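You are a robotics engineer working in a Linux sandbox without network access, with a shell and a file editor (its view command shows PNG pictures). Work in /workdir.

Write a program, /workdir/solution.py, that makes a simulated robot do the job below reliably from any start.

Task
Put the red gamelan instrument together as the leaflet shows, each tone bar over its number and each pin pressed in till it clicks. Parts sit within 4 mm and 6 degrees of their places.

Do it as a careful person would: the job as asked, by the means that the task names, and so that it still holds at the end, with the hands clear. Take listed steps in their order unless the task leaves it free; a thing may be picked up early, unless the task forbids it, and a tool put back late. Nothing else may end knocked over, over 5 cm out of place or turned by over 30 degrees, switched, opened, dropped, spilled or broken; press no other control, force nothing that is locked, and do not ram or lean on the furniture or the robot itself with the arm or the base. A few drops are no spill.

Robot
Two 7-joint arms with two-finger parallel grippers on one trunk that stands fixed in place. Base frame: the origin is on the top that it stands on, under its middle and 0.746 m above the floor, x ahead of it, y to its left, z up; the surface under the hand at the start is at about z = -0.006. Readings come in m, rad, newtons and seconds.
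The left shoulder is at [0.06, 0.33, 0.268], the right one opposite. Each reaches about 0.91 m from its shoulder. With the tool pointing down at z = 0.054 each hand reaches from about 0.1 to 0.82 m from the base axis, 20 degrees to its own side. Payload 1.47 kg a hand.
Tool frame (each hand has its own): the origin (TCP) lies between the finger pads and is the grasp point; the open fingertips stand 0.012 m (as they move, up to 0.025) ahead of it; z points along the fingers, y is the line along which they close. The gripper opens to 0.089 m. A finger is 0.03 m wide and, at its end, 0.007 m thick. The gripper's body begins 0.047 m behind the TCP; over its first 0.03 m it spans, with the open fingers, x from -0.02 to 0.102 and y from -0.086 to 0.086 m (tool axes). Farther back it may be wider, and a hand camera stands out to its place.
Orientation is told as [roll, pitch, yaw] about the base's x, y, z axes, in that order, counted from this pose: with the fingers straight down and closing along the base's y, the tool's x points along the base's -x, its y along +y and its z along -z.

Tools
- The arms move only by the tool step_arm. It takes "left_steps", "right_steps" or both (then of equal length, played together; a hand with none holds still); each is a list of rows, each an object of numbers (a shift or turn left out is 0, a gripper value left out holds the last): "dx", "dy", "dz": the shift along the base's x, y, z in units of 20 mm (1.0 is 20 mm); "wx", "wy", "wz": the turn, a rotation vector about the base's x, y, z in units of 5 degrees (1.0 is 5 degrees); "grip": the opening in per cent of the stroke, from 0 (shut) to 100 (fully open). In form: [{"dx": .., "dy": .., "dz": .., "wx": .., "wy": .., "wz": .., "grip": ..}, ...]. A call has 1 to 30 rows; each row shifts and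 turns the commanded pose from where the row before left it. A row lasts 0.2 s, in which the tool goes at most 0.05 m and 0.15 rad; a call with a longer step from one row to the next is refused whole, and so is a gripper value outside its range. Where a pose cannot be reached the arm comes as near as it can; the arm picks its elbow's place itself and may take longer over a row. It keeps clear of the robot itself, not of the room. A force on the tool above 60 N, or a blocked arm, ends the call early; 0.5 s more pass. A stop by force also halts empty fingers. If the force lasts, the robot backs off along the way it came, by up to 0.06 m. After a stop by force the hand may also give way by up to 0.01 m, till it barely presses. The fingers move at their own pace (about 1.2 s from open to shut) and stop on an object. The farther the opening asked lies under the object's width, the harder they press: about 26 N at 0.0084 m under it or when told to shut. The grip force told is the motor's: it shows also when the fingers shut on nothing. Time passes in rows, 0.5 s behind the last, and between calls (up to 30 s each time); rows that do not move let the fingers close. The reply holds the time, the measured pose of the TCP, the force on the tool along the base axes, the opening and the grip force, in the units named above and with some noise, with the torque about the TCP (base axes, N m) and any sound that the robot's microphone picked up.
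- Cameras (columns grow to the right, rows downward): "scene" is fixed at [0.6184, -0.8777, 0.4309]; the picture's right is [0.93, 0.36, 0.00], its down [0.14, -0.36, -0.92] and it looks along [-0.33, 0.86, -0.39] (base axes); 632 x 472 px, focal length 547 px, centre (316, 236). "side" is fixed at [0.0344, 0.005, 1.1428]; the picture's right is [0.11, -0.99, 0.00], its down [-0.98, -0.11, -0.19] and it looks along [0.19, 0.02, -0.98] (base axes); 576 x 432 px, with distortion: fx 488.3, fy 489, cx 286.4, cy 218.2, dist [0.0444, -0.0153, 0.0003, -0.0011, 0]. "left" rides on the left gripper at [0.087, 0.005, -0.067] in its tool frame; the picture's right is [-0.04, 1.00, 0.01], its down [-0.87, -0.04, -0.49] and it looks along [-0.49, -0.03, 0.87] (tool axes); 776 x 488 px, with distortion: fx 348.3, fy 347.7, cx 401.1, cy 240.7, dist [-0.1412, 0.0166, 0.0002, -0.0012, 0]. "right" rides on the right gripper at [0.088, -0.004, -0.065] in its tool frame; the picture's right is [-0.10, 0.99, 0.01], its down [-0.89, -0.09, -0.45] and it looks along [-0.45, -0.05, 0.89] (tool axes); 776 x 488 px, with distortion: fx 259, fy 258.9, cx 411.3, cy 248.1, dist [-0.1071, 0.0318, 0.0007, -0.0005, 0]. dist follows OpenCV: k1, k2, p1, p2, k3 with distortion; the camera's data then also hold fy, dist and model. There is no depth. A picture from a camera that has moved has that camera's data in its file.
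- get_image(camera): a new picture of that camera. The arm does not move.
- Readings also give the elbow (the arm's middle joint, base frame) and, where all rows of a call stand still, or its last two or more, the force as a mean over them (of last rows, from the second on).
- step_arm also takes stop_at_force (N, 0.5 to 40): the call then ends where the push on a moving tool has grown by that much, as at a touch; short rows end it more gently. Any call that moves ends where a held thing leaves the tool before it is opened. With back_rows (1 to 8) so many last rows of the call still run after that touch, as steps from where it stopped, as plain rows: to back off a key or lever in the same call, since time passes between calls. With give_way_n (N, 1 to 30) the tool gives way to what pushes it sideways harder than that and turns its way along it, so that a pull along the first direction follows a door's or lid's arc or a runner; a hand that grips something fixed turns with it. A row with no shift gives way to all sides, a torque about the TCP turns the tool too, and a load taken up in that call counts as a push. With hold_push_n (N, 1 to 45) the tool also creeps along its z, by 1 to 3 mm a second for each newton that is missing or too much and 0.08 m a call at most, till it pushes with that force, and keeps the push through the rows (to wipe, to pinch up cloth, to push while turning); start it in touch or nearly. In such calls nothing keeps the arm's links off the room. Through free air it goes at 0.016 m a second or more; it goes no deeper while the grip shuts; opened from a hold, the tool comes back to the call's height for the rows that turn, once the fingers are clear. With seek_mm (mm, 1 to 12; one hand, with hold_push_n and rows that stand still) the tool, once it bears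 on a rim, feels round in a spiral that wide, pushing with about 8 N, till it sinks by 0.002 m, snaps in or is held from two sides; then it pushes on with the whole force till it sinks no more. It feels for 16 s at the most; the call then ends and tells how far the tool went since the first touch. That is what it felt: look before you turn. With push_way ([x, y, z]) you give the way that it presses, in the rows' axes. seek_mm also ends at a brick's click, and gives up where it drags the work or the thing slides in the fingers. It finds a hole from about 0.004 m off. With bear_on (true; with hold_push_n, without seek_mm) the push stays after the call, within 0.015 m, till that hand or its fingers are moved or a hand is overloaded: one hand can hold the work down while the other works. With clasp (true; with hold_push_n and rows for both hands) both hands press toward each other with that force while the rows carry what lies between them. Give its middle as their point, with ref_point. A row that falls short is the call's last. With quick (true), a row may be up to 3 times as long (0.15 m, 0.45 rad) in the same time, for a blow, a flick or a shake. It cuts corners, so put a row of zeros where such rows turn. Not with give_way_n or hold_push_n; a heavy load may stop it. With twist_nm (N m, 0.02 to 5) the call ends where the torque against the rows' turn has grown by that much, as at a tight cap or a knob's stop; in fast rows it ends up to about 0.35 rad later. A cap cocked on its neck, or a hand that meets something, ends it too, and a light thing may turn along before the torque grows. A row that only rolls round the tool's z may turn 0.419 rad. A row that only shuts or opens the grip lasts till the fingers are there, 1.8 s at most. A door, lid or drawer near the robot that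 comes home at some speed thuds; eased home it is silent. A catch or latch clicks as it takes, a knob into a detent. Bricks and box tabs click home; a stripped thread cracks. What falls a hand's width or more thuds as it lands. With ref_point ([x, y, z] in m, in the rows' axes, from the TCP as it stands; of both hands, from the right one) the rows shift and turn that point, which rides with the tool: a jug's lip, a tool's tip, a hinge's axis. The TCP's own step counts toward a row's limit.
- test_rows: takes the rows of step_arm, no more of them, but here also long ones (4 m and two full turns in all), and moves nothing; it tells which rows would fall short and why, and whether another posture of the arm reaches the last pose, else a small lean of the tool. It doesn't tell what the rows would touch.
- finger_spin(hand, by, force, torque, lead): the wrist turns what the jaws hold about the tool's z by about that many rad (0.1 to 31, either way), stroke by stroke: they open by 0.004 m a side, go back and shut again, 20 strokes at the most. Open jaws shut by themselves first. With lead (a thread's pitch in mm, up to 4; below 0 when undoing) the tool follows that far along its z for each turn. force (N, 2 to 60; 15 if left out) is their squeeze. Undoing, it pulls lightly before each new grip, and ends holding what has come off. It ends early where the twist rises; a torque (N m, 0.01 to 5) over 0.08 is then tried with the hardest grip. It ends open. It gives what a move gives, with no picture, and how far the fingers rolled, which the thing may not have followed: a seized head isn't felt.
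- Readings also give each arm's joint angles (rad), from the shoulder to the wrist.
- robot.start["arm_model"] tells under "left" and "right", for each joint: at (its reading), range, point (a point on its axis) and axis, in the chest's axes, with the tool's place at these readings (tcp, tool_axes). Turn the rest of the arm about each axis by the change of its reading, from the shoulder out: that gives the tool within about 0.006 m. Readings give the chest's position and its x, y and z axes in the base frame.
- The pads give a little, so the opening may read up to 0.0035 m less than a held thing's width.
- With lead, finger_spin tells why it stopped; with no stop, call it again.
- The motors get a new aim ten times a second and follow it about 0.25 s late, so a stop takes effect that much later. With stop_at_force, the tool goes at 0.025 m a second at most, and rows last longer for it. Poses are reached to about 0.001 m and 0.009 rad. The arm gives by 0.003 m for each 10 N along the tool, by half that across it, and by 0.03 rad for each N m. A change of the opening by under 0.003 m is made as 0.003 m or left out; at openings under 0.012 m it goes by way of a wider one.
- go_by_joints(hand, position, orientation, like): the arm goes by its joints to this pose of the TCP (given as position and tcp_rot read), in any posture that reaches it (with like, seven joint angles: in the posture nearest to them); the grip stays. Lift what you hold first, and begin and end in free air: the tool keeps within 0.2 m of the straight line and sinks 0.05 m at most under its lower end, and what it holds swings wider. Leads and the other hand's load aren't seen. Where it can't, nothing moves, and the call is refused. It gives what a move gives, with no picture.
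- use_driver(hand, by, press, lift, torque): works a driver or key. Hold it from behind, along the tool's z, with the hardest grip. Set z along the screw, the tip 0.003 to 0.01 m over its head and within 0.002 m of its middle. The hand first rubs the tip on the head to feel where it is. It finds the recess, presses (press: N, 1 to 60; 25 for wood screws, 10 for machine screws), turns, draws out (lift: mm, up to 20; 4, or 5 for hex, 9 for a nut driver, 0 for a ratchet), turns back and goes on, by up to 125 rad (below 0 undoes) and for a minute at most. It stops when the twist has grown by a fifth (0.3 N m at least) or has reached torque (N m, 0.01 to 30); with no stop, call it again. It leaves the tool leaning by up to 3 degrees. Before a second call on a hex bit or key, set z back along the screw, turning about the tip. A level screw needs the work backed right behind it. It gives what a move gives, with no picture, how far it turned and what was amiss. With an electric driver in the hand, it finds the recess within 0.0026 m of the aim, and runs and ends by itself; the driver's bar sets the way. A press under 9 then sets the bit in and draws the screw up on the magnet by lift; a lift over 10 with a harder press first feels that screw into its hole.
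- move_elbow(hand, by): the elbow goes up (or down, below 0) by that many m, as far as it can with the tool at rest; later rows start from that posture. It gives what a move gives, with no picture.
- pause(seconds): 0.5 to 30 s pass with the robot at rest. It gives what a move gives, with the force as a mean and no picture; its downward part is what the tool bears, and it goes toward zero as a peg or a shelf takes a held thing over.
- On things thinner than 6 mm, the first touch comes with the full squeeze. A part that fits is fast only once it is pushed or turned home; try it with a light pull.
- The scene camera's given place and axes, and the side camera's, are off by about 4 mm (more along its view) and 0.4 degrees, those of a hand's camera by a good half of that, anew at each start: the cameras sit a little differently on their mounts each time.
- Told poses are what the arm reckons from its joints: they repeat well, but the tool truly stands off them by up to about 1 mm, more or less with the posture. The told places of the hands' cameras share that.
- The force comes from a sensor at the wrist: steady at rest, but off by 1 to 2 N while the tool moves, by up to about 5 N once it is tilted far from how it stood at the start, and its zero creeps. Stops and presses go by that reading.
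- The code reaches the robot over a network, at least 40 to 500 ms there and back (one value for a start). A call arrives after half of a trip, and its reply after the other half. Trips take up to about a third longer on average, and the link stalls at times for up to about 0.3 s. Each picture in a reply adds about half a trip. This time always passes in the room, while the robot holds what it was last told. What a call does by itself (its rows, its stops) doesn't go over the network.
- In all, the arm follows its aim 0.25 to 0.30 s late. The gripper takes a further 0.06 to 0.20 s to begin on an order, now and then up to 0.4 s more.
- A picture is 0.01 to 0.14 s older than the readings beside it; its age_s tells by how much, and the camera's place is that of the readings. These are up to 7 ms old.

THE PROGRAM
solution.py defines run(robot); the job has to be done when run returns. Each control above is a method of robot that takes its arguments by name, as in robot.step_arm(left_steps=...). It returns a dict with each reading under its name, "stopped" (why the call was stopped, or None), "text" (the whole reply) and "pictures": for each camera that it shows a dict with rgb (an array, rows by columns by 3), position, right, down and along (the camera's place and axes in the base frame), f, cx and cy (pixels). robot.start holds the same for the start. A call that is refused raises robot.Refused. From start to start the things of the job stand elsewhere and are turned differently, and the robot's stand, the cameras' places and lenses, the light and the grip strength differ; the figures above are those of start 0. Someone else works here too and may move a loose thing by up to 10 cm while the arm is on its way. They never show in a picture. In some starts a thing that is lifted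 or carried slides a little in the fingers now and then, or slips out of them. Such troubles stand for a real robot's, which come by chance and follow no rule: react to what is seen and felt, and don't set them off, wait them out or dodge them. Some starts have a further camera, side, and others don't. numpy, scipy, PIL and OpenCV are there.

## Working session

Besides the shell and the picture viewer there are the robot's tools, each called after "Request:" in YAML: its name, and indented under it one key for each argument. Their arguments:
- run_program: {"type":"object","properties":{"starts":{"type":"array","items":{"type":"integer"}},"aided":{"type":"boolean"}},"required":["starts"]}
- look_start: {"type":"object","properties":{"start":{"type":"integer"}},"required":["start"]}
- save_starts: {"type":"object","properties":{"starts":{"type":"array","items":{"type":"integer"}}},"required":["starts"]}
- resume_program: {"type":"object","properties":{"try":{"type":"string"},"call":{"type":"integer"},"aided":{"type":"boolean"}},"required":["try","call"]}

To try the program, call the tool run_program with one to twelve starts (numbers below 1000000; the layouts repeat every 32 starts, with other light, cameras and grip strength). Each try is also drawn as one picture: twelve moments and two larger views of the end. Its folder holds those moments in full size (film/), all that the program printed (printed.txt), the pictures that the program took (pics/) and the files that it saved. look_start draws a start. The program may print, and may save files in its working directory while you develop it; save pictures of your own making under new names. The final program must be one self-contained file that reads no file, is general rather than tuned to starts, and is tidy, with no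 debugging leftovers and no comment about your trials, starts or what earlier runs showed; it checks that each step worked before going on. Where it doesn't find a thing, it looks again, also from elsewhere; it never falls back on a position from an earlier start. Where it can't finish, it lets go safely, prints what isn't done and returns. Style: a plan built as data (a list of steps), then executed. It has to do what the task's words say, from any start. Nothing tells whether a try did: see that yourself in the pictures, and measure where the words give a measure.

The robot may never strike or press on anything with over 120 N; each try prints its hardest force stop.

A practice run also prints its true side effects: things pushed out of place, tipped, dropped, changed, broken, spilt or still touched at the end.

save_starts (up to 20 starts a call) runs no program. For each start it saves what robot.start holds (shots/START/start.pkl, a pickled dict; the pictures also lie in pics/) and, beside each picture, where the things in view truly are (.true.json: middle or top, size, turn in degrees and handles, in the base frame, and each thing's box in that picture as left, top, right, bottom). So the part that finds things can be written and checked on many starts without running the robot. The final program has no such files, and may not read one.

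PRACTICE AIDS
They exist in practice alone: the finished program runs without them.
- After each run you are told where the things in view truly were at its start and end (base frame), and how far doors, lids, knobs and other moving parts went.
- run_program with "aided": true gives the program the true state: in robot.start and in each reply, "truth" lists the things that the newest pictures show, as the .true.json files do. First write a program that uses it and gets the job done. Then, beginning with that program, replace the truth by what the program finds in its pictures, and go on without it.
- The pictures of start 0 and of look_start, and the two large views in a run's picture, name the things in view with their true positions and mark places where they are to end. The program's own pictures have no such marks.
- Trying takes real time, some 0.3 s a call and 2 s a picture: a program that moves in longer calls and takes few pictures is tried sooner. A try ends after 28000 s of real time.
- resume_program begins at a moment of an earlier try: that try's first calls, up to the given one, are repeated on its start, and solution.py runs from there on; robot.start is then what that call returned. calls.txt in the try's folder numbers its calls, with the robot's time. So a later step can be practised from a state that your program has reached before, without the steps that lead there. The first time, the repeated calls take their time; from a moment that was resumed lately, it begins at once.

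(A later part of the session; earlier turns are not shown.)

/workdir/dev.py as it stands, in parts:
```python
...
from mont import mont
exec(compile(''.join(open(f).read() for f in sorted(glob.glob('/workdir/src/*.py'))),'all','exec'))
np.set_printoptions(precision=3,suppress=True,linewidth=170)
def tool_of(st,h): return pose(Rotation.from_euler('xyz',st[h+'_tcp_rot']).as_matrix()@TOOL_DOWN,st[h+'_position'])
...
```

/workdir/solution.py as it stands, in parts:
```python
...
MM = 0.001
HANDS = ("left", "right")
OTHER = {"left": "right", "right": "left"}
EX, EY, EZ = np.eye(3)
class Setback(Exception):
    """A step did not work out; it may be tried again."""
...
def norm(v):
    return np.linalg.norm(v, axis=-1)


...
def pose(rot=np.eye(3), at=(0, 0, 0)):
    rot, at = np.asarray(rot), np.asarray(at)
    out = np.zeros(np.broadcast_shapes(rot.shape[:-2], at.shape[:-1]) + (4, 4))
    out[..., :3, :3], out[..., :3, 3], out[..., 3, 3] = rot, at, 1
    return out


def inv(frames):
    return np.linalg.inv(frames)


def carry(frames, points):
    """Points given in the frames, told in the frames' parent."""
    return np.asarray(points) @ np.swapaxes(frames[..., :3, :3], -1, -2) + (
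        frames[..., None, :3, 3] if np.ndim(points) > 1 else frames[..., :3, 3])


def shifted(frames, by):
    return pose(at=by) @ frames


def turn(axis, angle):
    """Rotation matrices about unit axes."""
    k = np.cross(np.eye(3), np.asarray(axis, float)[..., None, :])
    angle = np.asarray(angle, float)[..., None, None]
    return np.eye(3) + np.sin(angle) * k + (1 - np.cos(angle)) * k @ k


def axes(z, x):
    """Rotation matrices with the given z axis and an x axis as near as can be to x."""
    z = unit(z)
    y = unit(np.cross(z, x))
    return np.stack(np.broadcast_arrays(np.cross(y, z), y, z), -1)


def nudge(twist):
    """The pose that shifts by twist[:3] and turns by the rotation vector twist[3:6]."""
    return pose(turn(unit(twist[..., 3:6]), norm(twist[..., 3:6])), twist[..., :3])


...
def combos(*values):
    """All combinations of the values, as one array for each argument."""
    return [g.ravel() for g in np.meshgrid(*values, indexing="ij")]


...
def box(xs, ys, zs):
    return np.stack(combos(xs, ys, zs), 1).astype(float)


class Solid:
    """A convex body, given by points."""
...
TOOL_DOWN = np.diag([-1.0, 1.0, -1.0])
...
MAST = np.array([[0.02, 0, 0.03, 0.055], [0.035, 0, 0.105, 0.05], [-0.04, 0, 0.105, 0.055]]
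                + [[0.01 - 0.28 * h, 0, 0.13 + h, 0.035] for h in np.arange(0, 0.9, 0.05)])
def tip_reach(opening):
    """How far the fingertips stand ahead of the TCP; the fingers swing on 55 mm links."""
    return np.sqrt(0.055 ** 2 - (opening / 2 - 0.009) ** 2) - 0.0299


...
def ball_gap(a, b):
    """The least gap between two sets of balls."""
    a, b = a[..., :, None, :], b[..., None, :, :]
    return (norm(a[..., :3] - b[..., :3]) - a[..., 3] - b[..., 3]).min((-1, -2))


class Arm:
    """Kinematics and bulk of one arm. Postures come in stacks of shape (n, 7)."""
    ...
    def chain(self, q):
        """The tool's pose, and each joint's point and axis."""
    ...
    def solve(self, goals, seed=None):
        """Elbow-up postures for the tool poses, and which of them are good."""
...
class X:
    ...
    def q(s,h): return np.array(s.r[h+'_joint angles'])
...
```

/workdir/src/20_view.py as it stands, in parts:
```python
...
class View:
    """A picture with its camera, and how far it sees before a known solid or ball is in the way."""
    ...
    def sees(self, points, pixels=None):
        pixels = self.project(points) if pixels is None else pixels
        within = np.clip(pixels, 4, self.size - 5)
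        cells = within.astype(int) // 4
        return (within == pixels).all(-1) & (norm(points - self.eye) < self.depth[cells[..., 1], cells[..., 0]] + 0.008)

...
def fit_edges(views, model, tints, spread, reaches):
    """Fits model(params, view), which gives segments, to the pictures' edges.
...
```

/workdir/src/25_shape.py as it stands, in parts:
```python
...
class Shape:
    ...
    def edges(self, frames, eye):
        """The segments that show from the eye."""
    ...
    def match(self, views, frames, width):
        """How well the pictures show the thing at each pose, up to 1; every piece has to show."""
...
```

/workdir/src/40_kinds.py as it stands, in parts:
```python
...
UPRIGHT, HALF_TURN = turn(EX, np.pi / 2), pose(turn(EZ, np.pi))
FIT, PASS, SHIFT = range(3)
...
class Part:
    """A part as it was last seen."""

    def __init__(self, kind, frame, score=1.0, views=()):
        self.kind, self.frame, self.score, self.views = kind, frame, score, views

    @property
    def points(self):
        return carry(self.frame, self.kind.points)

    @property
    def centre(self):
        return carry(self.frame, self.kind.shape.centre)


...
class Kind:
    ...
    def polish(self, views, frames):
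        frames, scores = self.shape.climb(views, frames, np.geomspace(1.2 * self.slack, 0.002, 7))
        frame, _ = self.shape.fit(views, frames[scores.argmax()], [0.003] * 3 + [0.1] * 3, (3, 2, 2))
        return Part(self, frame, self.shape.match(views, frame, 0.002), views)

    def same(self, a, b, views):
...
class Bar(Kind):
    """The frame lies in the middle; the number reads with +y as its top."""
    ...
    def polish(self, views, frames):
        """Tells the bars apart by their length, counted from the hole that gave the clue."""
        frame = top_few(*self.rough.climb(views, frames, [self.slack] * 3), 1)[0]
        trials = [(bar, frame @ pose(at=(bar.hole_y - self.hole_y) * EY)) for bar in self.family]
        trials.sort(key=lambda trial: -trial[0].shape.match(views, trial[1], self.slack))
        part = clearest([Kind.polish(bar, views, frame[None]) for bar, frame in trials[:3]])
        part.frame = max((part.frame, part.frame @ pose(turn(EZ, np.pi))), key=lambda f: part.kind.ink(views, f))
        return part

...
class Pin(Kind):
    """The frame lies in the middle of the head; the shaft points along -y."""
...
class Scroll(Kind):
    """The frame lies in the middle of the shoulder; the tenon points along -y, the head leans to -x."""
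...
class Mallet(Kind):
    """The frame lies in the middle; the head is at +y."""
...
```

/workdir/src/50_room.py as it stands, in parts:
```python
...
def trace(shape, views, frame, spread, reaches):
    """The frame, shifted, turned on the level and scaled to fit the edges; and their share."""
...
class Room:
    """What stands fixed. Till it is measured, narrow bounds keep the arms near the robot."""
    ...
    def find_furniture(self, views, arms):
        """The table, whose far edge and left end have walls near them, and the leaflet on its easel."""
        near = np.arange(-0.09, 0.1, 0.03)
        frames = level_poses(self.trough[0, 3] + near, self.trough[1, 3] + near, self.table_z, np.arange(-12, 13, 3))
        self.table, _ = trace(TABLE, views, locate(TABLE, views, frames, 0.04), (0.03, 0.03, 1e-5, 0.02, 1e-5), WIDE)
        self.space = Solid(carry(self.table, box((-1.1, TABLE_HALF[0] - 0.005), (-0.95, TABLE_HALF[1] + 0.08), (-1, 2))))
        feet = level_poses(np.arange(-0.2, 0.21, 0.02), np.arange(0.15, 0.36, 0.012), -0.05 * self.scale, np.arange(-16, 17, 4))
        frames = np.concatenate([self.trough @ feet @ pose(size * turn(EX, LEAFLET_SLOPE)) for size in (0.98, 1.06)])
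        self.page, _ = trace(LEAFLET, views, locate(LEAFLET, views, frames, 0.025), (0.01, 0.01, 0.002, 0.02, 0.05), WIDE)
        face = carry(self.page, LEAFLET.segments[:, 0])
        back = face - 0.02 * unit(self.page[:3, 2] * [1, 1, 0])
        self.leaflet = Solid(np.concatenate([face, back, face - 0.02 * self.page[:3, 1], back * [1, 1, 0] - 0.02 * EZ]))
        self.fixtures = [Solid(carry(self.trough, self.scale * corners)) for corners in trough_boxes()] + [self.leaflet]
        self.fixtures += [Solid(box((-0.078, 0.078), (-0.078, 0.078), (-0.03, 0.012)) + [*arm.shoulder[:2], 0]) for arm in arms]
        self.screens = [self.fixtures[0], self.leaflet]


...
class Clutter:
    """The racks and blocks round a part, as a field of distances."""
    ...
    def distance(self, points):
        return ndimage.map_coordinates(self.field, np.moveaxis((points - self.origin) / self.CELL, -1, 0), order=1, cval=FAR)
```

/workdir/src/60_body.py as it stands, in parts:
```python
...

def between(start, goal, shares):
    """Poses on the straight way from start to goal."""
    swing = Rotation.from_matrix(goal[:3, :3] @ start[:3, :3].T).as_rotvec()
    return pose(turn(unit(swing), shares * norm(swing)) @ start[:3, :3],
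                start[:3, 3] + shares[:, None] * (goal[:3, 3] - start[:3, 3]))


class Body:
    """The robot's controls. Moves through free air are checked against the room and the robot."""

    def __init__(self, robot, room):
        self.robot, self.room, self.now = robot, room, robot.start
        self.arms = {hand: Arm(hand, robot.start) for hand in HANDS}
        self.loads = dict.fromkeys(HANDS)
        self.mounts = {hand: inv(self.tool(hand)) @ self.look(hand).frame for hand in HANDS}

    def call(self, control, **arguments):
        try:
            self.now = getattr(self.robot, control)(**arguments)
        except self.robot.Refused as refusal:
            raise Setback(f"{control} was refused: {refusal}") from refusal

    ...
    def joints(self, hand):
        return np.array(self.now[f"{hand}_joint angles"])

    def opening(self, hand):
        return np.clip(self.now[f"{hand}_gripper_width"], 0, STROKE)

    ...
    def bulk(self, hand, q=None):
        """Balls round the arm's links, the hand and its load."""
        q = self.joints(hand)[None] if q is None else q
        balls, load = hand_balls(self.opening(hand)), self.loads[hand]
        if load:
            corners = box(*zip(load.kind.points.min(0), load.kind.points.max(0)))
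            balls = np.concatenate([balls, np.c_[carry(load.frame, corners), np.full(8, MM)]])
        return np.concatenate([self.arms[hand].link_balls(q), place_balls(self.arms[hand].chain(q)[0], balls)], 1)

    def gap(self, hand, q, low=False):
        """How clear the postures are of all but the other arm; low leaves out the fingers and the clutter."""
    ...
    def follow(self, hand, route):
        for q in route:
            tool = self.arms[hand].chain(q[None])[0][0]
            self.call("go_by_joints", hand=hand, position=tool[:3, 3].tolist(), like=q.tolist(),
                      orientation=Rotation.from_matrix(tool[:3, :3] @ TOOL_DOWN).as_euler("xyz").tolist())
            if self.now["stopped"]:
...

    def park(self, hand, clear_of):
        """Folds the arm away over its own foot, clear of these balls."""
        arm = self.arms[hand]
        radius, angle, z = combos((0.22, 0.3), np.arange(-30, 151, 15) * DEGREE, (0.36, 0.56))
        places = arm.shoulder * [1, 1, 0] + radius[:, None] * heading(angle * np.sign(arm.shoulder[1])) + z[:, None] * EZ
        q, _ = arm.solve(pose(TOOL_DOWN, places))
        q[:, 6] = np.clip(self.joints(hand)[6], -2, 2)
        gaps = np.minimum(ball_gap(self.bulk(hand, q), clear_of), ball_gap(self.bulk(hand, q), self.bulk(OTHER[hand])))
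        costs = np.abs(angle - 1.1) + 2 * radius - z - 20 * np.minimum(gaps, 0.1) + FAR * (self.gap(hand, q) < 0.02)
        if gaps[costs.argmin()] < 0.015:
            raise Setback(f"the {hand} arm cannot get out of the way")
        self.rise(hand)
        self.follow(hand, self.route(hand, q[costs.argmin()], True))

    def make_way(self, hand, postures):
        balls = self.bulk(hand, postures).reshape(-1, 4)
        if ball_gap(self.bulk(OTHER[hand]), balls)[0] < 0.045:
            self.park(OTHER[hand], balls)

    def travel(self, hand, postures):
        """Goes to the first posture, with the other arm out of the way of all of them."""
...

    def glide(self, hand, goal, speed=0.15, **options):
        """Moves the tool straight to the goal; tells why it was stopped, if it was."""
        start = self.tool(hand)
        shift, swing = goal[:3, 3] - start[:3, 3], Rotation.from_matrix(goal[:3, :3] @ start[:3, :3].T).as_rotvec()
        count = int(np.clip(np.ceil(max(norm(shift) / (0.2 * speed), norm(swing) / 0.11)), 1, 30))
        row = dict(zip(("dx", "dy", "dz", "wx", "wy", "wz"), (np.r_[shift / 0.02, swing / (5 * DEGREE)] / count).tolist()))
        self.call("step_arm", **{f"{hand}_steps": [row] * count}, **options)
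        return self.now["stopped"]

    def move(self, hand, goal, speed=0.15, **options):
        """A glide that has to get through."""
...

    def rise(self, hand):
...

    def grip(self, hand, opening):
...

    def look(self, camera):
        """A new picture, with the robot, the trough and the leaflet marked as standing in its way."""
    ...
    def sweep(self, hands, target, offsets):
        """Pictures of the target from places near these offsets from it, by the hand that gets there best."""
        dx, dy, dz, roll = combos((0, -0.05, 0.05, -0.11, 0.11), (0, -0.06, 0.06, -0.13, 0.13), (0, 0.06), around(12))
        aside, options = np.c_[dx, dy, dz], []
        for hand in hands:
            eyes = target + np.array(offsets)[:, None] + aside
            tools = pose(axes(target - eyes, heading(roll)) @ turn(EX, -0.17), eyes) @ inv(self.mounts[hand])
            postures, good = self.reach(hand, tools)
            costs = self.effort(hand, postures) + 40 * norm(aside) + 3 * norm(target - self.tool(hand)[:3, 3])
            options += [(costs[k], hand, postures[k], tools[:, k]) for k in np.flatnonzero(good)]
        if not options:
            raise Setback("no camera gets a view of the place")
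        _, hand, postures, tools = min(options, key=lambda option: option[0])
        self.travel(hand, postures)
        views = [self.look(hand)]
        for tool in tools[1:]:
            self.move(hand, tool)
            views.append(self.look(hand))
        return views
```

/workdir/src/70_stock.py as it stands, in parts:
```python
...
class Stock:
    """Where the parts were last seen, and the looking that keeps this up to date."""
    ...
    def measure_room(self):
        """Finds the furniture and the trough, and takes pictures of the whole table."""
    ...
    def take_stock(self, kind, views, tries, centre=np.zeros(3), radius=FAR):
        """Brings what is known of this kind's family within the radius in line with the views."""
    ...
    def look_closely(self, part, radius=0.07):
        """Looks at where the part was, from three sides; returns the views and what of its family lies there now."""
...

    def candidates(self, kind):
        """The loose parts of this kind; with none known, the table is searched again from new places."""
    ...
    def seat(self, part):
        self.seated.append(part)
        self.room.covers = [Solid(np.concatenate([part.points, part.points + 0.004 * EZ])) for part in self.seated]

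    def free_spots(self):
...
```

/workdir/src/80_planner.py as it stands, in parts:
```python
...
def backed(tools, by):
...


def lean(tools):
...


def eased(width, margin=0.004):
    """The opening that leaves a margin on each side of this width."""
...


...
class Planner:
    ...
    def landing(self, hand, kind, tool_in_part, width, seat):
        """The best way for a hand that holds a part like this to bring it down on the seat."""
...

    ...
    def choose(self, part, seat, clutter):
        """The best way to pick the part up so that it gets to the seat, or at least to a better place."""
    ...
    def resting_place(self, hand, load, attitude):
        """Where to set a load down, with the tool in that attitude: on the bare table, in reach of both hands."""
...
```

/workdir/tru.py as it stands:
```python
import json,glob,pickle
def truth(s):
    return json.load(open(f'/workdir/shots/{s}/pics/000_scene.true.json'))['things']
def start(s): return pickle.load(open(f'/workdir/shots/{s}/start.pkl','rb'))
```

```bash
cd /workdir && python3 - <<'E'
p='src/40_kinds.py'; s=open(p).read()
s=s.replace('''    @property
    def centre(self):
        return carry(self.frame, self.kind.shape.centre)
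''','''    @property
    def corners(self):
        return carry(self.frame, box(*zip(self.kind.points.min(0), self.kind.points.max(0))))

    @property
    def centre(self):
        return carry(self.frame, self.kind.shape.centre)
''')
s=s.replace('''        return Part(self, frame, self.shape.match(views, frame, 0.002), views)
''','''        if self.shape.is_round:
            frame = pose(axes(frame[:3, 1], EZ + 1e-6)[:, [1, 2, 0]], frame[:3, 3])
        return Part(self, frame, self.shape.match(views, frame, 0.002), views)
''')
s=s.replace("part.frame @ pose(turn(EZ, np.pi))","part.frame @ HALF_TURN")
open(p,'w').write(s)
p='src/60_body.py'; s=open(p).read()
s=s.replace('''            corners = box(*zip(load.kind.points.min(0), load.kind.points.max(0)))
            balls = np.concatenate([balls, np.c_[carry(load.frame, corners), np.full(8, MM)]])
''','''            balls = np.concatenate([balls, np.c_[load.corners, np.full(8, MM)]])
''')
a=s.index("def between("); b=s.index("class Body")
s=s[:a]+s[b:]
a=s.index("    def make_way("); b=s.index("    def glide(")
s=s[:a]+'''    def travel(self, hand, postures, sight=np.zeros((0, 4))):
        """Goes to the first posture, with the other arm out of the way of all of them and of the line of sight."""
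        self.rise(hand)
        route = self.route(hand, postures[0], False)
        stops = np.array([self.joints(hand), *route, *postures[1:]])
        balls = np.concatenate([sight, *self.bulk(hand, np.linspace(stops[:-1], stops[1:], 12).reshape(-1, 7))])
        if ball_gap(self.bulk(OTHER[hand]), balls)[0] < 0.04:
            self.park(OTHER[hand], balls)
        self.follow(hand, route)

'''+s[b:]
s=s.replace("""        self.travel(hand, postures)
        views = [self.look(hand)]""","""        self.travel(hand, postures, np.linspace([*target, 0.16], [*(target + np.mean(offsets, 0)), 0.07], 5))
        views = [self.look(hand)]""")
open(p,'w').write(s)
p='src/50_room.py'; s=open(p).read()
s=s.replace('''        self.screens = [self.fixtures[0], self.leaflet]
''','''
    def place(self, frame):
        """A pose that is told in the trough's frame at scale 1, in the room."""
        return self.trough @ pose(frame[:3, :3], self.scale * frame[:3, 3])

    def drift(self, views):
        """The small move that takes the trough to where these views show it."""
        frame = self.trough @ pose(self.scale * np.eye(3))
        seen, share = trace(TROUGH, views, frame, (0.002, 0.002, 0.001, 0.005, 1e-5), (8, 5, 3, 2))
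        if share < 0.4:
            raise Setback("the trough is not where it was")
        return seen @ inv(frame)
''')
open(p,'w').write(s)
p='src/70_stock.py'; s=open(p).read()
s=s.replace("""        self.room.covers = [Solid(np.concatenate([part.points, part.points + 0.004 * EZ])) for part in self.seated]
""","""        self.room.screens[2:] = [Solid(np.concatenate([part.corners, part.corners + 0.003 * EZ])) for part in self.seated]
""")
open(p,'w').write(s)
E
cat > src/90_job.py <<'E'
# --------------------------------------------------------------------------
# The job
# --------------------------------------------------------------------------

Step = namedtuple("Step", "task kind seat entry push clicks")
TOUCH, EMPTY, ATTEMPTS = 6.0, 0.0008, 7


def build_plan(scale):
    """The leaflet's steps. A seat is told in the trough's frame; entry is how far above it the part engages."""
    bars = []
    bars += [Bar(scale, index, bars) for index in range(7)]
    pin, scroll, mallet = Pin(scale), Scroll(scale), Mallet(scale)
    return ([Step(f"lay {bar.name} over its number", bar, pose(at=(x, 0, 0.008)), 0.019, 4, False) for bar, x in zip(bars, BAR_X)]
            + [Step(f"press in the pin of {bar.name}", pin, pose(UPRIGHT, (x, -y, 0.020)), 0.034, 12, True)
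               for bar, x, y in zip(bars, BAR_X, BAR_HOLE_Y)]
            + [Step("fit the left scroll", scroll, pose(UPRIGHT, -MORTISE_X * EX), 0.022, 12, False),
               Step("fit the right scroll", scroll, HALF_TURN @ pose(UPRIGHT, -MORTISE_X * EX), 0.022, 12, False),
               Step("lay the mallet in its cradles", mallet, pose(turn(EZ, -np.pi / 2), (-0.008, -0.108, -0.0205)), 0.014, 4, False)])


class Job:
    def __init__(self, robot):
        self.room = Room()
        self.body = Body(robot, self.room)
        self.stock = Stock(self.body, self.room)
        self.planner = Planner(self.body, self.room, self.stock)
        self.attitudes = dict.fromkeys(HANDS, TOOL_DOWN)

    def creep(self, hand, goal, force=TOUCH, speed=0.025):
        """Moves toward the goal till the hand feels that force; returns how far short it stays."""
        self.body.glide(hand, goal, speed, stop_at_force=force)
        if self.body.loads[hand] and self.body.opening(hand) < EMPTY:
            raise Setback(f"the {self.body.loads[hand].kind.name} slipped out of the fingers")
        return norm(self.body.tool(hand)[:3, 3] - goal[:3, 3])

    def measure_load(self, hand, views):
        """Finds how the load lies between the pads, along which it may have slid or turned."""
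        load, tool = self.body.loads[hand], self.body.tool(hand)
        shape, pads = load.kind.shape, tool @ pose(at=0.018 * EZ)
        held = inv(pads) @ tool @ load.frame
        x, z, pitch = combos(np.arange(-12, 13, 2) * MM, np.arange(-6, 11, 2) * MM, np.arange(-32, 33, 4) * DEGREE)
        slips = pose(turn(EY, pitch), np.c_[x, 0 * x, z])
        doubt = 0.25 * np.tanh(norm(np.c_[x, 2 * z, 0.03 * pitch]) / 0.01)
        held = slips[np.argmax(shape.match(views, pads @ slips @ held, 0.002) - doubt)] @ held
        twist, _ = fit_edges(views, lambda twist, view: shape.edges(pads @ nudge(twist) @ held, view.eye), shape.paint.tint,
                             (0.001, 0.0003, 0.0003, 0.002, 0.006, 0.003), (8, 5, 3))
        load.frame = inv(tool) @ pads @ nudge(twist) @ held
        load.score = shape.match(views, tool @ load.frame, 0.002)

    def pick_up(self, part, way, clutter):
        body, hand, shape = self.body, way.hand, part.kind.shape
        self.planner.misses.append(part.frame @ way.grasp["tool"])
        body.travel(hand, way.postures)
        body.grip(hand, way.opening)
        if self.creep(hand, backed(part.frame @ way.grasp["tool"], STANDOFF)) > 0.005:
            raise Setback(f"the hand met something above the {part.kind.name}")
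        view = body.look(hand)
        sight = np.linspace(part.points[::5], view.eye, 30)
        if np.mean(view.sees(sight[0]) & (clutter.distance(sight[2:]) > 0).all(0)) > 0.6:
            part.frame, _ = shape.fit([view], part.frame, [0.0005] * 3 + [0.005] * 3, (6, 4, 3))
            if shape.match([view], part.frame, 0.002) < 0.4 * part.score:
                raise Setback(f"the {part.kind.name} is no longer where it was")
        tool = part.frame @ way.grasp["tool"]
        short = self.creep(hand, tool, 4)
        if short > 0.004 or body.grip(hand, 0) < EMPTY:
            self.creep(hand, backed(body.tool(hand), 0.02), 20)
            raise Setback(f"the fingers did not get hold of the {part.kind.name}")
        self.stock.loose.remove(part)
        body.loads[hand] = Part(part.kind, inv(body.tool(hand)) @ part.frame)
        self.attitudes[hand] = tool[:3, :3]
        if self.creep(hand, shifted(body.tool(hand), 0.03 * EZ), 40) > 0.01:
            raise Setback(f"the {part.kind.name} does not come free")
        body.rise(hand)
        if way.grasp["use"] != SHIFT:
            self.measure_load(hand, [body.look(hand)])
        self.planner.misses.pop()

    def let_go(self, hand, away):
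        """Opens the fingers a little and draws them back by that shift; returns the part as it was left."""
        body = self.body
        load, tool, body.loads[hand] = body.loads[hand], body.tool(hand), None
        body.grip(hand, eased(body.opening(hand), 0.005))
        self.creep(hand, shifted(body.tool(hand), away), 20)
        return Part(load.kind, tool @ load.frame)

    def set_down(self, hand):
        goal = self.planner.resting_place(hand, self.body.loads[hand], self.attitudes[hand])
        if goal.cost >= NEVER:
            raise Setback("there is no free place on the table")
        self.body.travel(hand, goal.postures)
        self.creep(hand, goal.tool, 3)
        self.stock.loose.append(self.let_go(hand, 0.03 * EZ))

    def hand_over(self, giver, seat):
        body, taker, load = self.body, OTHER[giver], self.body.loads[giver]
        meeting = self.planner.meeting(giver, load.kind, inv(load.frame), body.opening(giver), seat)
        if not meeting:
            raise Setback(f"the {load.kind.name} cannot be handed over as it is held")
        grasp, postures = meeting
        body.travel(giver, postures[giver][::-1])
        body.rise(taker)
        body.grip(taker, eased(grasp["width"], 0.006))
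        body.follow(taker, body.route(taker, postures[taker][0], True))
        self.measure_load(giver, [body.look(hand) for hand in HANDS])
        frame = body.tool(giver) @ load.frame
        body.move(taker, backed(frame @ grasp["tool"], 0.03), 0.05)
        if self.creep(taker, frame @ grasp["tool"], 4) > 0.003 or abs(body.grip(taker, 0) - grasp["width"]) > 0.005:
            body.grip(taker, eased(grasp["width"], 0.006))
            self.creep(taker, backed(body.tool(taker), STANDOFF), 20)
            raise Setback(f"the {taker} hand did not get hold of the {load.kind.name}")
        body.loads[taker], self.attitudes[taker] = Part(load.kind, inv(body.tool(taker)) @ frame), TOOL_DOWN
        self.let_go(giver, -STANDOFF * body.tool(giver)[:3, 2])
        self.measure_load(taker, [body.look(hand) for hand in HANDS])
        return taker

    def fetch(self, kind, seat):
        """Gets a part of this kind into a hand, held ready for the seat; returns the hand."""
        def reluctance(part):
            missed = sum(norm(miss[:3, 3] - part.centre) < 0.05 for miss in self.planner.misses)
            return 0.3 * missed - 3 * min(part.score, 0.6) - 0.3 * norm(part.centre - seat[:3, 3]) - (part.score == 1)

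        for _ in range(6):
            sought = min(self.stock.candidates(kind), key=reluctance)
            views, fresh = self.stock.look_closely(sought)
            if not any(part.kind is kind for part in fresh):
                self.stock.take_stock(kind, views, 12, sought.centre, 0.2)
                continue
            clutters = {part: Clutter(self.room, part, views, self.stock.overviews) for part in fresh if part.kind is kind}
            ways = {part: self.planner.choose(part, seat, clutter) for part, clutter in clutters.items()}
            part, way = min(ways.items(), key=lambda option: option[1].cost)
            if way.cost >= NEVER:
                self.planner.misses.append(part.frame)
                raise Setback(f"the fingers cannot get at the {kind.name}")
            self.pick_up(part, way, clutters[part])
            if way.grasp["use"] != SHIFT:
                return way.hand if way.grasp["use"] == FIT else self.hand_over(way.hand, seat)
            self.set_down(way.hand)
        raise Setback(f"no {kind.name} could be fetched")

    def insert(self, hand, step):
        """Lowers the load into its seat; returns the seat as the hand sees it."""
        body, load = self.body, self.body.loads[hand]
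        goal = self.planner.landing(hand, load.kind, inv(load.frame), body.opening(hand), self.room.place(step.seat))
        if goal.cost >= NEVER:
            raise Setback(f"the {load.kind.name} cannot be fitted as it is held")
        seat, entry = goal.tool @ load.frame, step.entry * self.room.scale
        body.travel(hand, goal.postures)
        for _ in range(3):
            self.creep(hand, shifted(seat @ inv(load.frame), (entry + 0.015) * EZ), 15)
            views = [body.look(hand)]
            self.measure_load(hand, views)
            tool = self.room.drift(views) @ seat @ inv(load.frame)
            self.creep(hand, shifted(tool, (entry + 0.005) * EZ))
            self.creep(hand, shifted(tool, -0.002 * EZ), step.push, 0.012)
            if body.tool(hand)[2, 3] - tool[2, 3] < (0.02 if step.clicks else 0.003):
                return tool @ load.frame
        raise Setback(f"the {load.kind.name} does not go in")

    def press(self, hand, part):
        """Presses on the part's top with the shut fingertips."""
        body, top = self.body, part.points[:, 2].max()
        body.grip(hand, 0)
        tool = pose(axes(-EZ, body.tool(hand)[:3, 0]), [*part.frame[:2, 3], top + tip_reach(0)])
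        self.creep(hand, shifted(tool, -0.02 * EZ), 4, 0.012)
        body.call("step_arm", **{f"{hand}_steps": [{}] * 10}, hold_push_n=45)
        body.move(hand, shifted(tool, 0.02 * EZ))

    def carry_out(self, step):
        hand = self.fetch(step.kind, self.room.place(step.seat))
        seat = self.insert(hand, step)
        part = self.let_go(hand, 0.025 * EZ)
        self.stock.loose.append(part)
        if step.clicks:
            self.press(hand, part)
        self.body.rise(hand)
        views = [self.body.look(hand)]
        self.stock.loose.remove(part)
        self.stock.seat(Part(step.kind, self.room.place(step.seat)))

    def recover(self):
        """Empties the hands and lifts them clear."""
        for hand, load in self.body.loads.items():
            if load and self.body.grip(hand, 0) < EMPTY:
                frame = self.body.tool(hand) @ load.frame
                self.stock.loose.append(Part(load.kind, shifted(frame, (self.room.table_z + 0.02 - frame[2, 3]) * EZ)))
                self.body.loads[hand] = None
            elif load:
                self.set_down(hand)
            self.body.rise(hand)

    def persist(self, task, action, *arguments):
        """Tries the action till it works, starting each time with empty hands; tells whether it did."""
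        for _ in range(ATTEMPTS):
            try:
                self.recover()
                action(*arguments)
                return True
            except Setback as setback:
                print(f"Trying to {task}: {setback}")
        return False


def run(robot):
    job = Job(robot)
    if not job.persist("measure the room", job.stock.measure_room):
        print("Not done: nothing is fitted.")
        return
    plan = build_plan(job.room.scale)
    for kind in dict.fromkeys(step.kind.family[0] for step in plan):
        job.stock.take_stock(kind, job.stock.overviews, 3 + 3 * sum(step.kind in kind.family for step in plan))
    work(job, plan)


def work(job, plan):
    for step in plan[len(job.stock.seated):]:
        if not job.persist(step.task, job.carry_out, step):
            print("Not done:", "; ".join(step.task for step in plan[len(job.stock.seated):]))
            break
    job.persist("let go", job.recover)
E
cat > tap.py <<'E'

# ======================= development tap (never in the final file) =======================
import pickle, time, os, sys, io, traceback, types
np.set_printoptions(precision=1, suppress=True, linewidth=200)
G = globals(); D = types.SimpleNamespace(n=0, t=0, log=None, job=None, plan=None, ev=0, truth=None, t0=time.time())
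def say(*a):
    if D.log: print(f"[{D.n} {D.t:.0f}s]", *a, file=D.log, flush=True)
    else: print(*a)
class Pk(pickle.Pickler):
    def persistent_id(self, o):
        if isinstance(o, View): return ('view', o.path, o.frame.tolist(), getattr(o, 'gains', None), o.depth.astype(np.float16).tobytes())
        if isinstance(o, Kind): return ('kind', o.name, float(o.scale))
        if isinstance(o, Tap): return ('robot',)
        if isinstance(o, (Way, Goal, Step)): return ('tuple', type(o).__name__, tuple(o))
        if isinstance(o, type) and G.get(o.__name__) is o and o.__name__ in OWN: return ('class', o.__name__)
OWN = 'Part Room Body Stock Planner Job Arm Solid Clutter'.split()
KINDS, VIEWS = {}, {}
def plan_of(scale):
    if scale not in KINDS: KINDS[scale] = _build_plan(scale)
    return KINDS[scale]
_build_plan = build_plan
def build_plan(scale): return plan_of(float(scale))
class Un(pickle.Unpickler):
    def persistent_load(self, p):
        if p[0] == 'view':
            if p[1] not in VIEWS:
                cam, pic = pickle.load(open(p[1], 'rb')); pic['rgb'] = cv2.imdecode(pic['rgb'], 1)
                v = View.__new__(View); _view_init(v, cam, pic, [], MAST[:1]); v.path = p[1]; v.raw = pic['rgb']
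                v.correct(inv(v.frame) @ np.array(p[2]), np.ones(3) if p[3] is None else p[3])
                v.depth = np.frombuffer(p[4], np.float16).astype(float).reshape(v.depth.shape); VIEWS[p[1]] = v
            return VIEWS[p[1]]
        if p[0] == 'kind': return next(s.kind for s in plan_of(p[2]) if s.kind.name == p[1])
        if p[0] == 'tuple': return G[p[1]](*p[2]) if len(p[2]) == len(G[p[1]]._fields) else p[2]
        return G[p[1]] if p[0] == 'class' else None
def dump(o, f):
    import gzip
    with gzip.open(f, 'wb', 1) as h: Pk(h).dump(o)
def undump(f):
    import gzip
    return Un(gzip.open(f, 'rb')).load()
_view_init, _correct = View.__init__, View.correct
def view_init(self, camera, picture, solids, balls):
    _view_init(self, camera, picture, solids, balls)
    if D.log:
        self.path = f'{D.dir}/v{D.n}.pkl'; pickle.dump((camera, dict(picture, rgb=cv2.imencode('.png', picture['rgb'], [cv2.IMWRITE_PNG_COMPRESSION, 1])[1])), open(f'd/v{D.n}.pkl', 'wb'))
def correct(self, fix, gains): self.gains = np.array(gains).tolist(); _correct(self, fix, gains)
View.__init__, View.correct = view_init, correct
class Halt(BaseException): pass
class Tap:
    def __init__(s, robot): s.robot, s.start, s.Refused = robot, robot.start, robot.Refused
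    def __getattr__(s, name):
        def f(**k):
            D.n += 1
            try: r = getattr(s.robot, name)(**k)
            except s.Refused as e: say('REFUSED', name, k, e); raise
            if r.get('truth'): D.truth = r['truth']
            if name == 'get_image': return r
            D.t = r['time']; h = k.get('hand') or ('left' if 'left_steps' in k else 'right')
            extra = {a: b for a, b in r.items() if not a.startswith(('left_', 'right_', 'chest')) and a not in ('time', 'text', 'pictures', 'truth') and b}
            rows = k.get(h + '_steps', [])
            d = np.sum([[w.get(a, 0) * 20 for a in ('dx', 'dy', 'dz')] for w in rows], 0) if rows else ''
            say('   .', h[0], name[:2], d, *[f'{a[:9]}={b}' for a, b in k.items() if np.isscalar(b) and a != 'hand'], 'p', np.array(r[h + '_position']) * 1e3, 'F', np.array(r[h + '_contact_force']),
                f"w {r[h + '_gripper_width'] * 1e3:.1f}", extra or '')
            if extra or 'hold_push_n' in k: print(D.n, r['text'], file=open('texts.txt', 'a'))
            if D.t > OPT.get('until', 1e9): raise Halt
            return r
        return f
def tw(f): return np.r_[f[:3, 3] * 1e3, np.degrees(Rotation.from_matrix(f[:3, :3]).as_rotvec())]
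def show(o):
    if isinstance(o, Part): return f'<{o.kind.name} {o.centre * 1e3} {o.score:.2f}>'
    if isinstance(o, Way): return f'Way({o.cost:.1f} {o.hand} ' + (f"use {o.grasp['use']} c {o.grasp['cost']:.1f} w {o.grasp['width'] * 1e3:.0f} o {o.opening * 1e3:.0f})" if o.hand else ')')
    if isinstance(o, Goal): return f'Goal({o.cost:.1f} lean {np.degrees(lean(o.tool)):.0f})'
    if isinstance(o, Step): return o.task
    if isinstance(o, Kind): return o.name
    if isinstance(o, (list, tuple)): return ' '.join(filter(None, map(show, o)))
    if isinstance(o, (str, bool, np.bool_)): return str(o)
    if isinstance(o, float): return f'{o:.4g}'
    return ''
def watch(cls, name, save=False, before=None, after=None):
    if not hasattr(cls, name): return
    inner = getattr(cls, name)
    def f(self, *a, **k):
        tag = ''
        if save and D.log: D.ev += 1; tag = f'e{D.ev}'; dump(dict(job=D.job, args=a, n=D.n, truth=D.truth), f'd/{tag}_{name}.gz')
        pre = before(self, *a) if before else None; t = time.process_time(); A = show(a)
        if name in ('carry_out', 'pick_up', 'hand_over', 'insert', 'press', 'set_down'): say('>>', name, tag, A)
        try: r = inner(self, *a, **k)
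        except Setback as e: say('!!', name, tag, e); raise
        if name not in ('carry_out', 'pick_up', 'hand_over', 'insert', 'press', 'set_down'):
            say(name, tag, A, '->', after(self, pre, r, *a) if after else show(r), f'({time.process_time() - t:.1f}s)')
        return r
    setattr(cls, name, f)
def install():
    for n in ('carry_out', 'pick_up', 'hand_over', 'insert', 'set_down'): watch(Job, n, True)
    watch(Job, 'press'); watch(Stock, 'take_stock', True); watch(Planner, 'choose', True); watch(Stock, 'sits', True); watch(Body, 'park')
    watch(Job, 'measure_load', True, lambda s, h, *a: s.body.loads[h].frame, lambda s, p, r, h, *a: f'{tw(pose(at=-0.018 * EZ) @ s.body.loads[h].frame @ inv(p) @ pose(at=0.018 * EZ))} {s.body.loads[h].score:.2f}')
    watch(Room, 'drift', False, None, lambda s, p, r, *a: tw(inv(s.trough) @ r @ s.trough))
_run, _job_init = run, Job.__init__
def job_init(self, robot): D.job = self; _job_init(self, robot)
Job.__init__ = job_init
def run(robot):
    os.makedirs('d', exist_ok=True); D.log = open('log.txt', 'w'); D.dir = '/workdir/runs/' + os.path.basename(os.getcwd()) + '/d'; install(); tap = Tap(robot)
    say(os.getcwd())
    try:
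        if OPT.get('resume'):
            c = undump(OPT['resume']); job = D.job = c['job']; job.body.robot = tap; D.n = c['n']
            job.body.call('pause', seconds=0.5)
            if OPT.get('code'): exec(OPT['code'], G, dict(job=job, c=c, plan=build_plan(job.room.scale), robot=tap))
            else: work(job, build_plan(job.room.scale))
        else: _run(tap)
    except Halt: print('halted')
    except Exception: traceback.print_exc(file=D.log); D.log.flush(); print(traceback.format_exc()[-600:]); dump(dict(job=D.job, n=D.n), 'd/crash.gz')
    import resource
    print(f'real {time.time() - D.t0:.0f} cpu {time.process_time():.0f} sim {D.t:.0f} calls {D.n} MB {resource.getrusage(0).ru_maxrss // 1000}')
E
cat > build.py <<'E'
"""python3 build.py [final] [key=value ...]   (dev options: until=sim s, resume=checkpoint, code=file)"""
import glob,sys,os
src=''.join(open(f).read() for f in sorted(glob.glob('/workdir/src/*.py')))
if 'final' not in sys.argv:
    opt=dict(a.split('=',1) for a in sys.argv[1:])
    if 'until' in opt: opt['until']=float(opt['until'])
    if 'code' in opt: opt['code']=open(opt['code']).read()
    if 'resume' in opt: opt['resume']=os.path.abspath(opt['resume'])
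    src+=f'\nOPT = {opt!r}\n'+open('/workdir/tap.py').read()
compile(src,'solution.py','exec'); open('/workdir/solution.py','w').write(src); print(len(src.splitlines()),'lines')
E
python3 - <<'E'
p='/workdir/dev.py'; s=open(p).read()
s=s.replace("""exec(compile(''.join(open(f).read() for f in sorted(glob.glob('/workdir/src/*.py'))),'all','exec'))""","""_src=''.join(open(f).read() for f in sorted(glob.glob('/workdir/src/*.py')))+'\\nOPT = {}\\n'+open('/workdir/tap.py').read()
open('/tmp/all.py','w').write(_src); exec(compile(_src,'/tmp/all.py','exec'))
def ev(run,n): return undump(glob.glob(f'/workdir/runs/{run}/d/e{n}_*')[0])
def evs(run,name): return sorted(glob.glob(f'/workdir/runs/{run}/d/e*_{name}.gz'),key=lambda f:(f.split('/')[3],int(f.split('/e')[-1].split('_')[0])))""")
open(p,'w').write(s)
E
cat > /tmp/m.py <<'E'
# kinematic mock: checks that all moves of the survey can be planned on all layouts
from dev import *
import tru
class Mock:
    class Refused(Exception): pass
    def __init__(s,n):
        s.start=tru.start(n); s.r={k:v for k,v in s.start.items()}; s.arms={h:Arm(h,s.start) for h in HANDS}; s.t=0; s.n=0; s.r['stopped']=None
    def set(s,h,q):
        T=s.arms[h].chain(q[None])[0][0]; s.r=dict(s.r); s.r[h+'_joint angles']=q; s.r[h+'_position']=T[:3,3]; s.r[h+'_tcp_rot']=Rotation.from_matrix(T[:3,:3]@TOOL_DOWN).as_euler('xyz'); return s.r
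    def go_by_joints(s,hand,like,**k): s.n+=1; s.t+=1.7+1.15*np.abs(np.array(like)-s.r[hand+'_joint angles']).max(); return s.set(hand,np.array(like))
    def get_image(s,camera): return {'pictures':s.start['pictures']}
    def step_arm(s,**k):
        h='left' if 'left_steps' in k else 'right'; rows=k[h+'_steps']; T=tool_of(s.r,h)
        d=np.sum([[w.get(a,0) for a in ('dx','dy','dz','wx','wy','wz')] for w in rows],0)
        T=pose(Rotation.from_rotvec(d[3:]*5*DEGREE).as_matrix()@T[:3,:3],T[:3,3]+d[:3]*.02); q,ok=s.arms[h].solve(T[None],np.array(s.r[h+'_joint angles'])); s.t+=.5+.2*len(rows)
        return s.set(h,q[0])
for n in range(32):
    m=Mock(n); job=Job(m); room=job.room; t=tru.truth(n)[0]; job.body.look=lambda c:None; t0=time.time()
    def ft(v): room.scale=t['size'][0]/.49; room.table_z=t['foot_top_z'][0]; room.trough=pose(turn(EZ,t['yaw']*DEGREE),[t['centre'][0]+.025,t['centre'][1],room.table_z+.0555])
    def ff(v,a):
        room.table=pose(at=room.trough[:3,3]+[.015,0,-.055]); room.space=Solid(carry(room.table, box((-1.1,.42), (-0.95,.73), (-1, 2)))); room.leaflet=Solid(carry(room.trough,np.concatenate([box((-.22,.22),(.22,.4),[-.06]),box((-.22,.22),[.39],[.23])]))); room.fixtures=[room.leaflet]; del v[3:]
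    room.find_trough=ft; room.find_furniture=ff; room.calibrate=lambda v:0
    try: job.stock.measure_room()
    except Setback as e: print('FAIL',e)
    print(n,m.n,round(m.t),round(time.time()-t0,1),end=' | ',flush=True)
E
./py /tmp/m.py; cp /tmp/m.py exp/mock.py
```

```text
0 20 59 2.1 | 1 23 70 2.2 | 2 18 53 1.6 | One view is left out: the left arm cannot get out of the way
3 20 61 1.9 | 4 22 65 2.2 | 5 22 65 1.7 | 6 21 63 1.7 | 7 18 55 1.3 | 8 21 62 1.6 | 9 17 50 1.4 | 10 18 54 1.4 | 11 21 63 1.6 | 12 24 70 1.8 | One view is left out: the right arm cannot get out of the way
13 17 51 1.4 | 14 17 49 1.3 | 15 22 64 1.6 | 16 16 47 1.2 | 17 16 46 1.3 | 18 22 68 1.7 | One view is left out: the right arm cannot get out of the way
19 18 55 2.0 | 20 18 55 1.4 | 21 20 59 1.8 | 22 21 67 1.8 | 23 21 63 1.6 | 24 22 65 1.7 | 25 17 52 1.4 | 26 22 65 1.5 | One view is left out: the right arm cannot get out of the way
27 17 51 1.3 | 28 22 65 1.6 | 29 21 64 1.7 | 30 16 47 1.2 | 31 19 57 1.9 | 
```

```bash
cd /workdir && python3 - <<'E'
p='src/60_body.py'; s=open(p).read()
s=s.replace('''    def park(self, hand, clear_of):
        """Folds the arm away over its own foot, clear of these balls."""''','''    def park(self, hand, clear_of=NOWHERE, sight=NOWHERE):
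        """Folds the arm away over its own foot, clear of these balls and, if it can, of the line of sight."""''')
s=s.replace('''        costs = np.abs(angle - 1.1) + 2 * radius - z - 20 * np.minimum(gaps, 0.1) + FAR * (self.gap(hand, q) < 0.02)
''','''        costs = (np.abs(angle - 0.7) + 2 * radius - z - 20 * np.minimum(gaps, 0.1) + FAR * (self.gap(hand, q) < 0.02)
                 + FAR * (gaps < 0.015) - 8 * np.minimum(ball_gap(self.bulk(hand, q)[:, 8:], sight), 0.05))
''')
s=s.replace("sight=np.zeros((0, 4))","sight=NOWHERE")
s=s.replace('''        balls = np.concatenate([sight, *self.bulk(hand, np.linspace(stops[:-1], stops[1:], 12).reshape(-1, 7))])
        if ball_gap(self.bulk(OTHER[hand]), balls)[0] < 0.04:
            self.park(OTHER[hand], balls)
''','''        balls = self.bulk(hand, np.linspace(stops[:-1], stops[1:], 12).reshape(-1, 7)).reshape(-1, 4)
        other = self.bulk(OTHER[hand])[0]
        if ball_gap(other, balls) < 0.04 or ball_gap(other[8:], sight) < 0:
            self.park(OTHER[hand], balls, sight)
''')
s=s.replace("class Body:","NOWHERE = np.array([[FAR, FAR, FAR, 0]])\n\n\nclass Body:")
open(p,'w').write(s)
E
python3 build.py until=260
```

```text
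1717 lines
```

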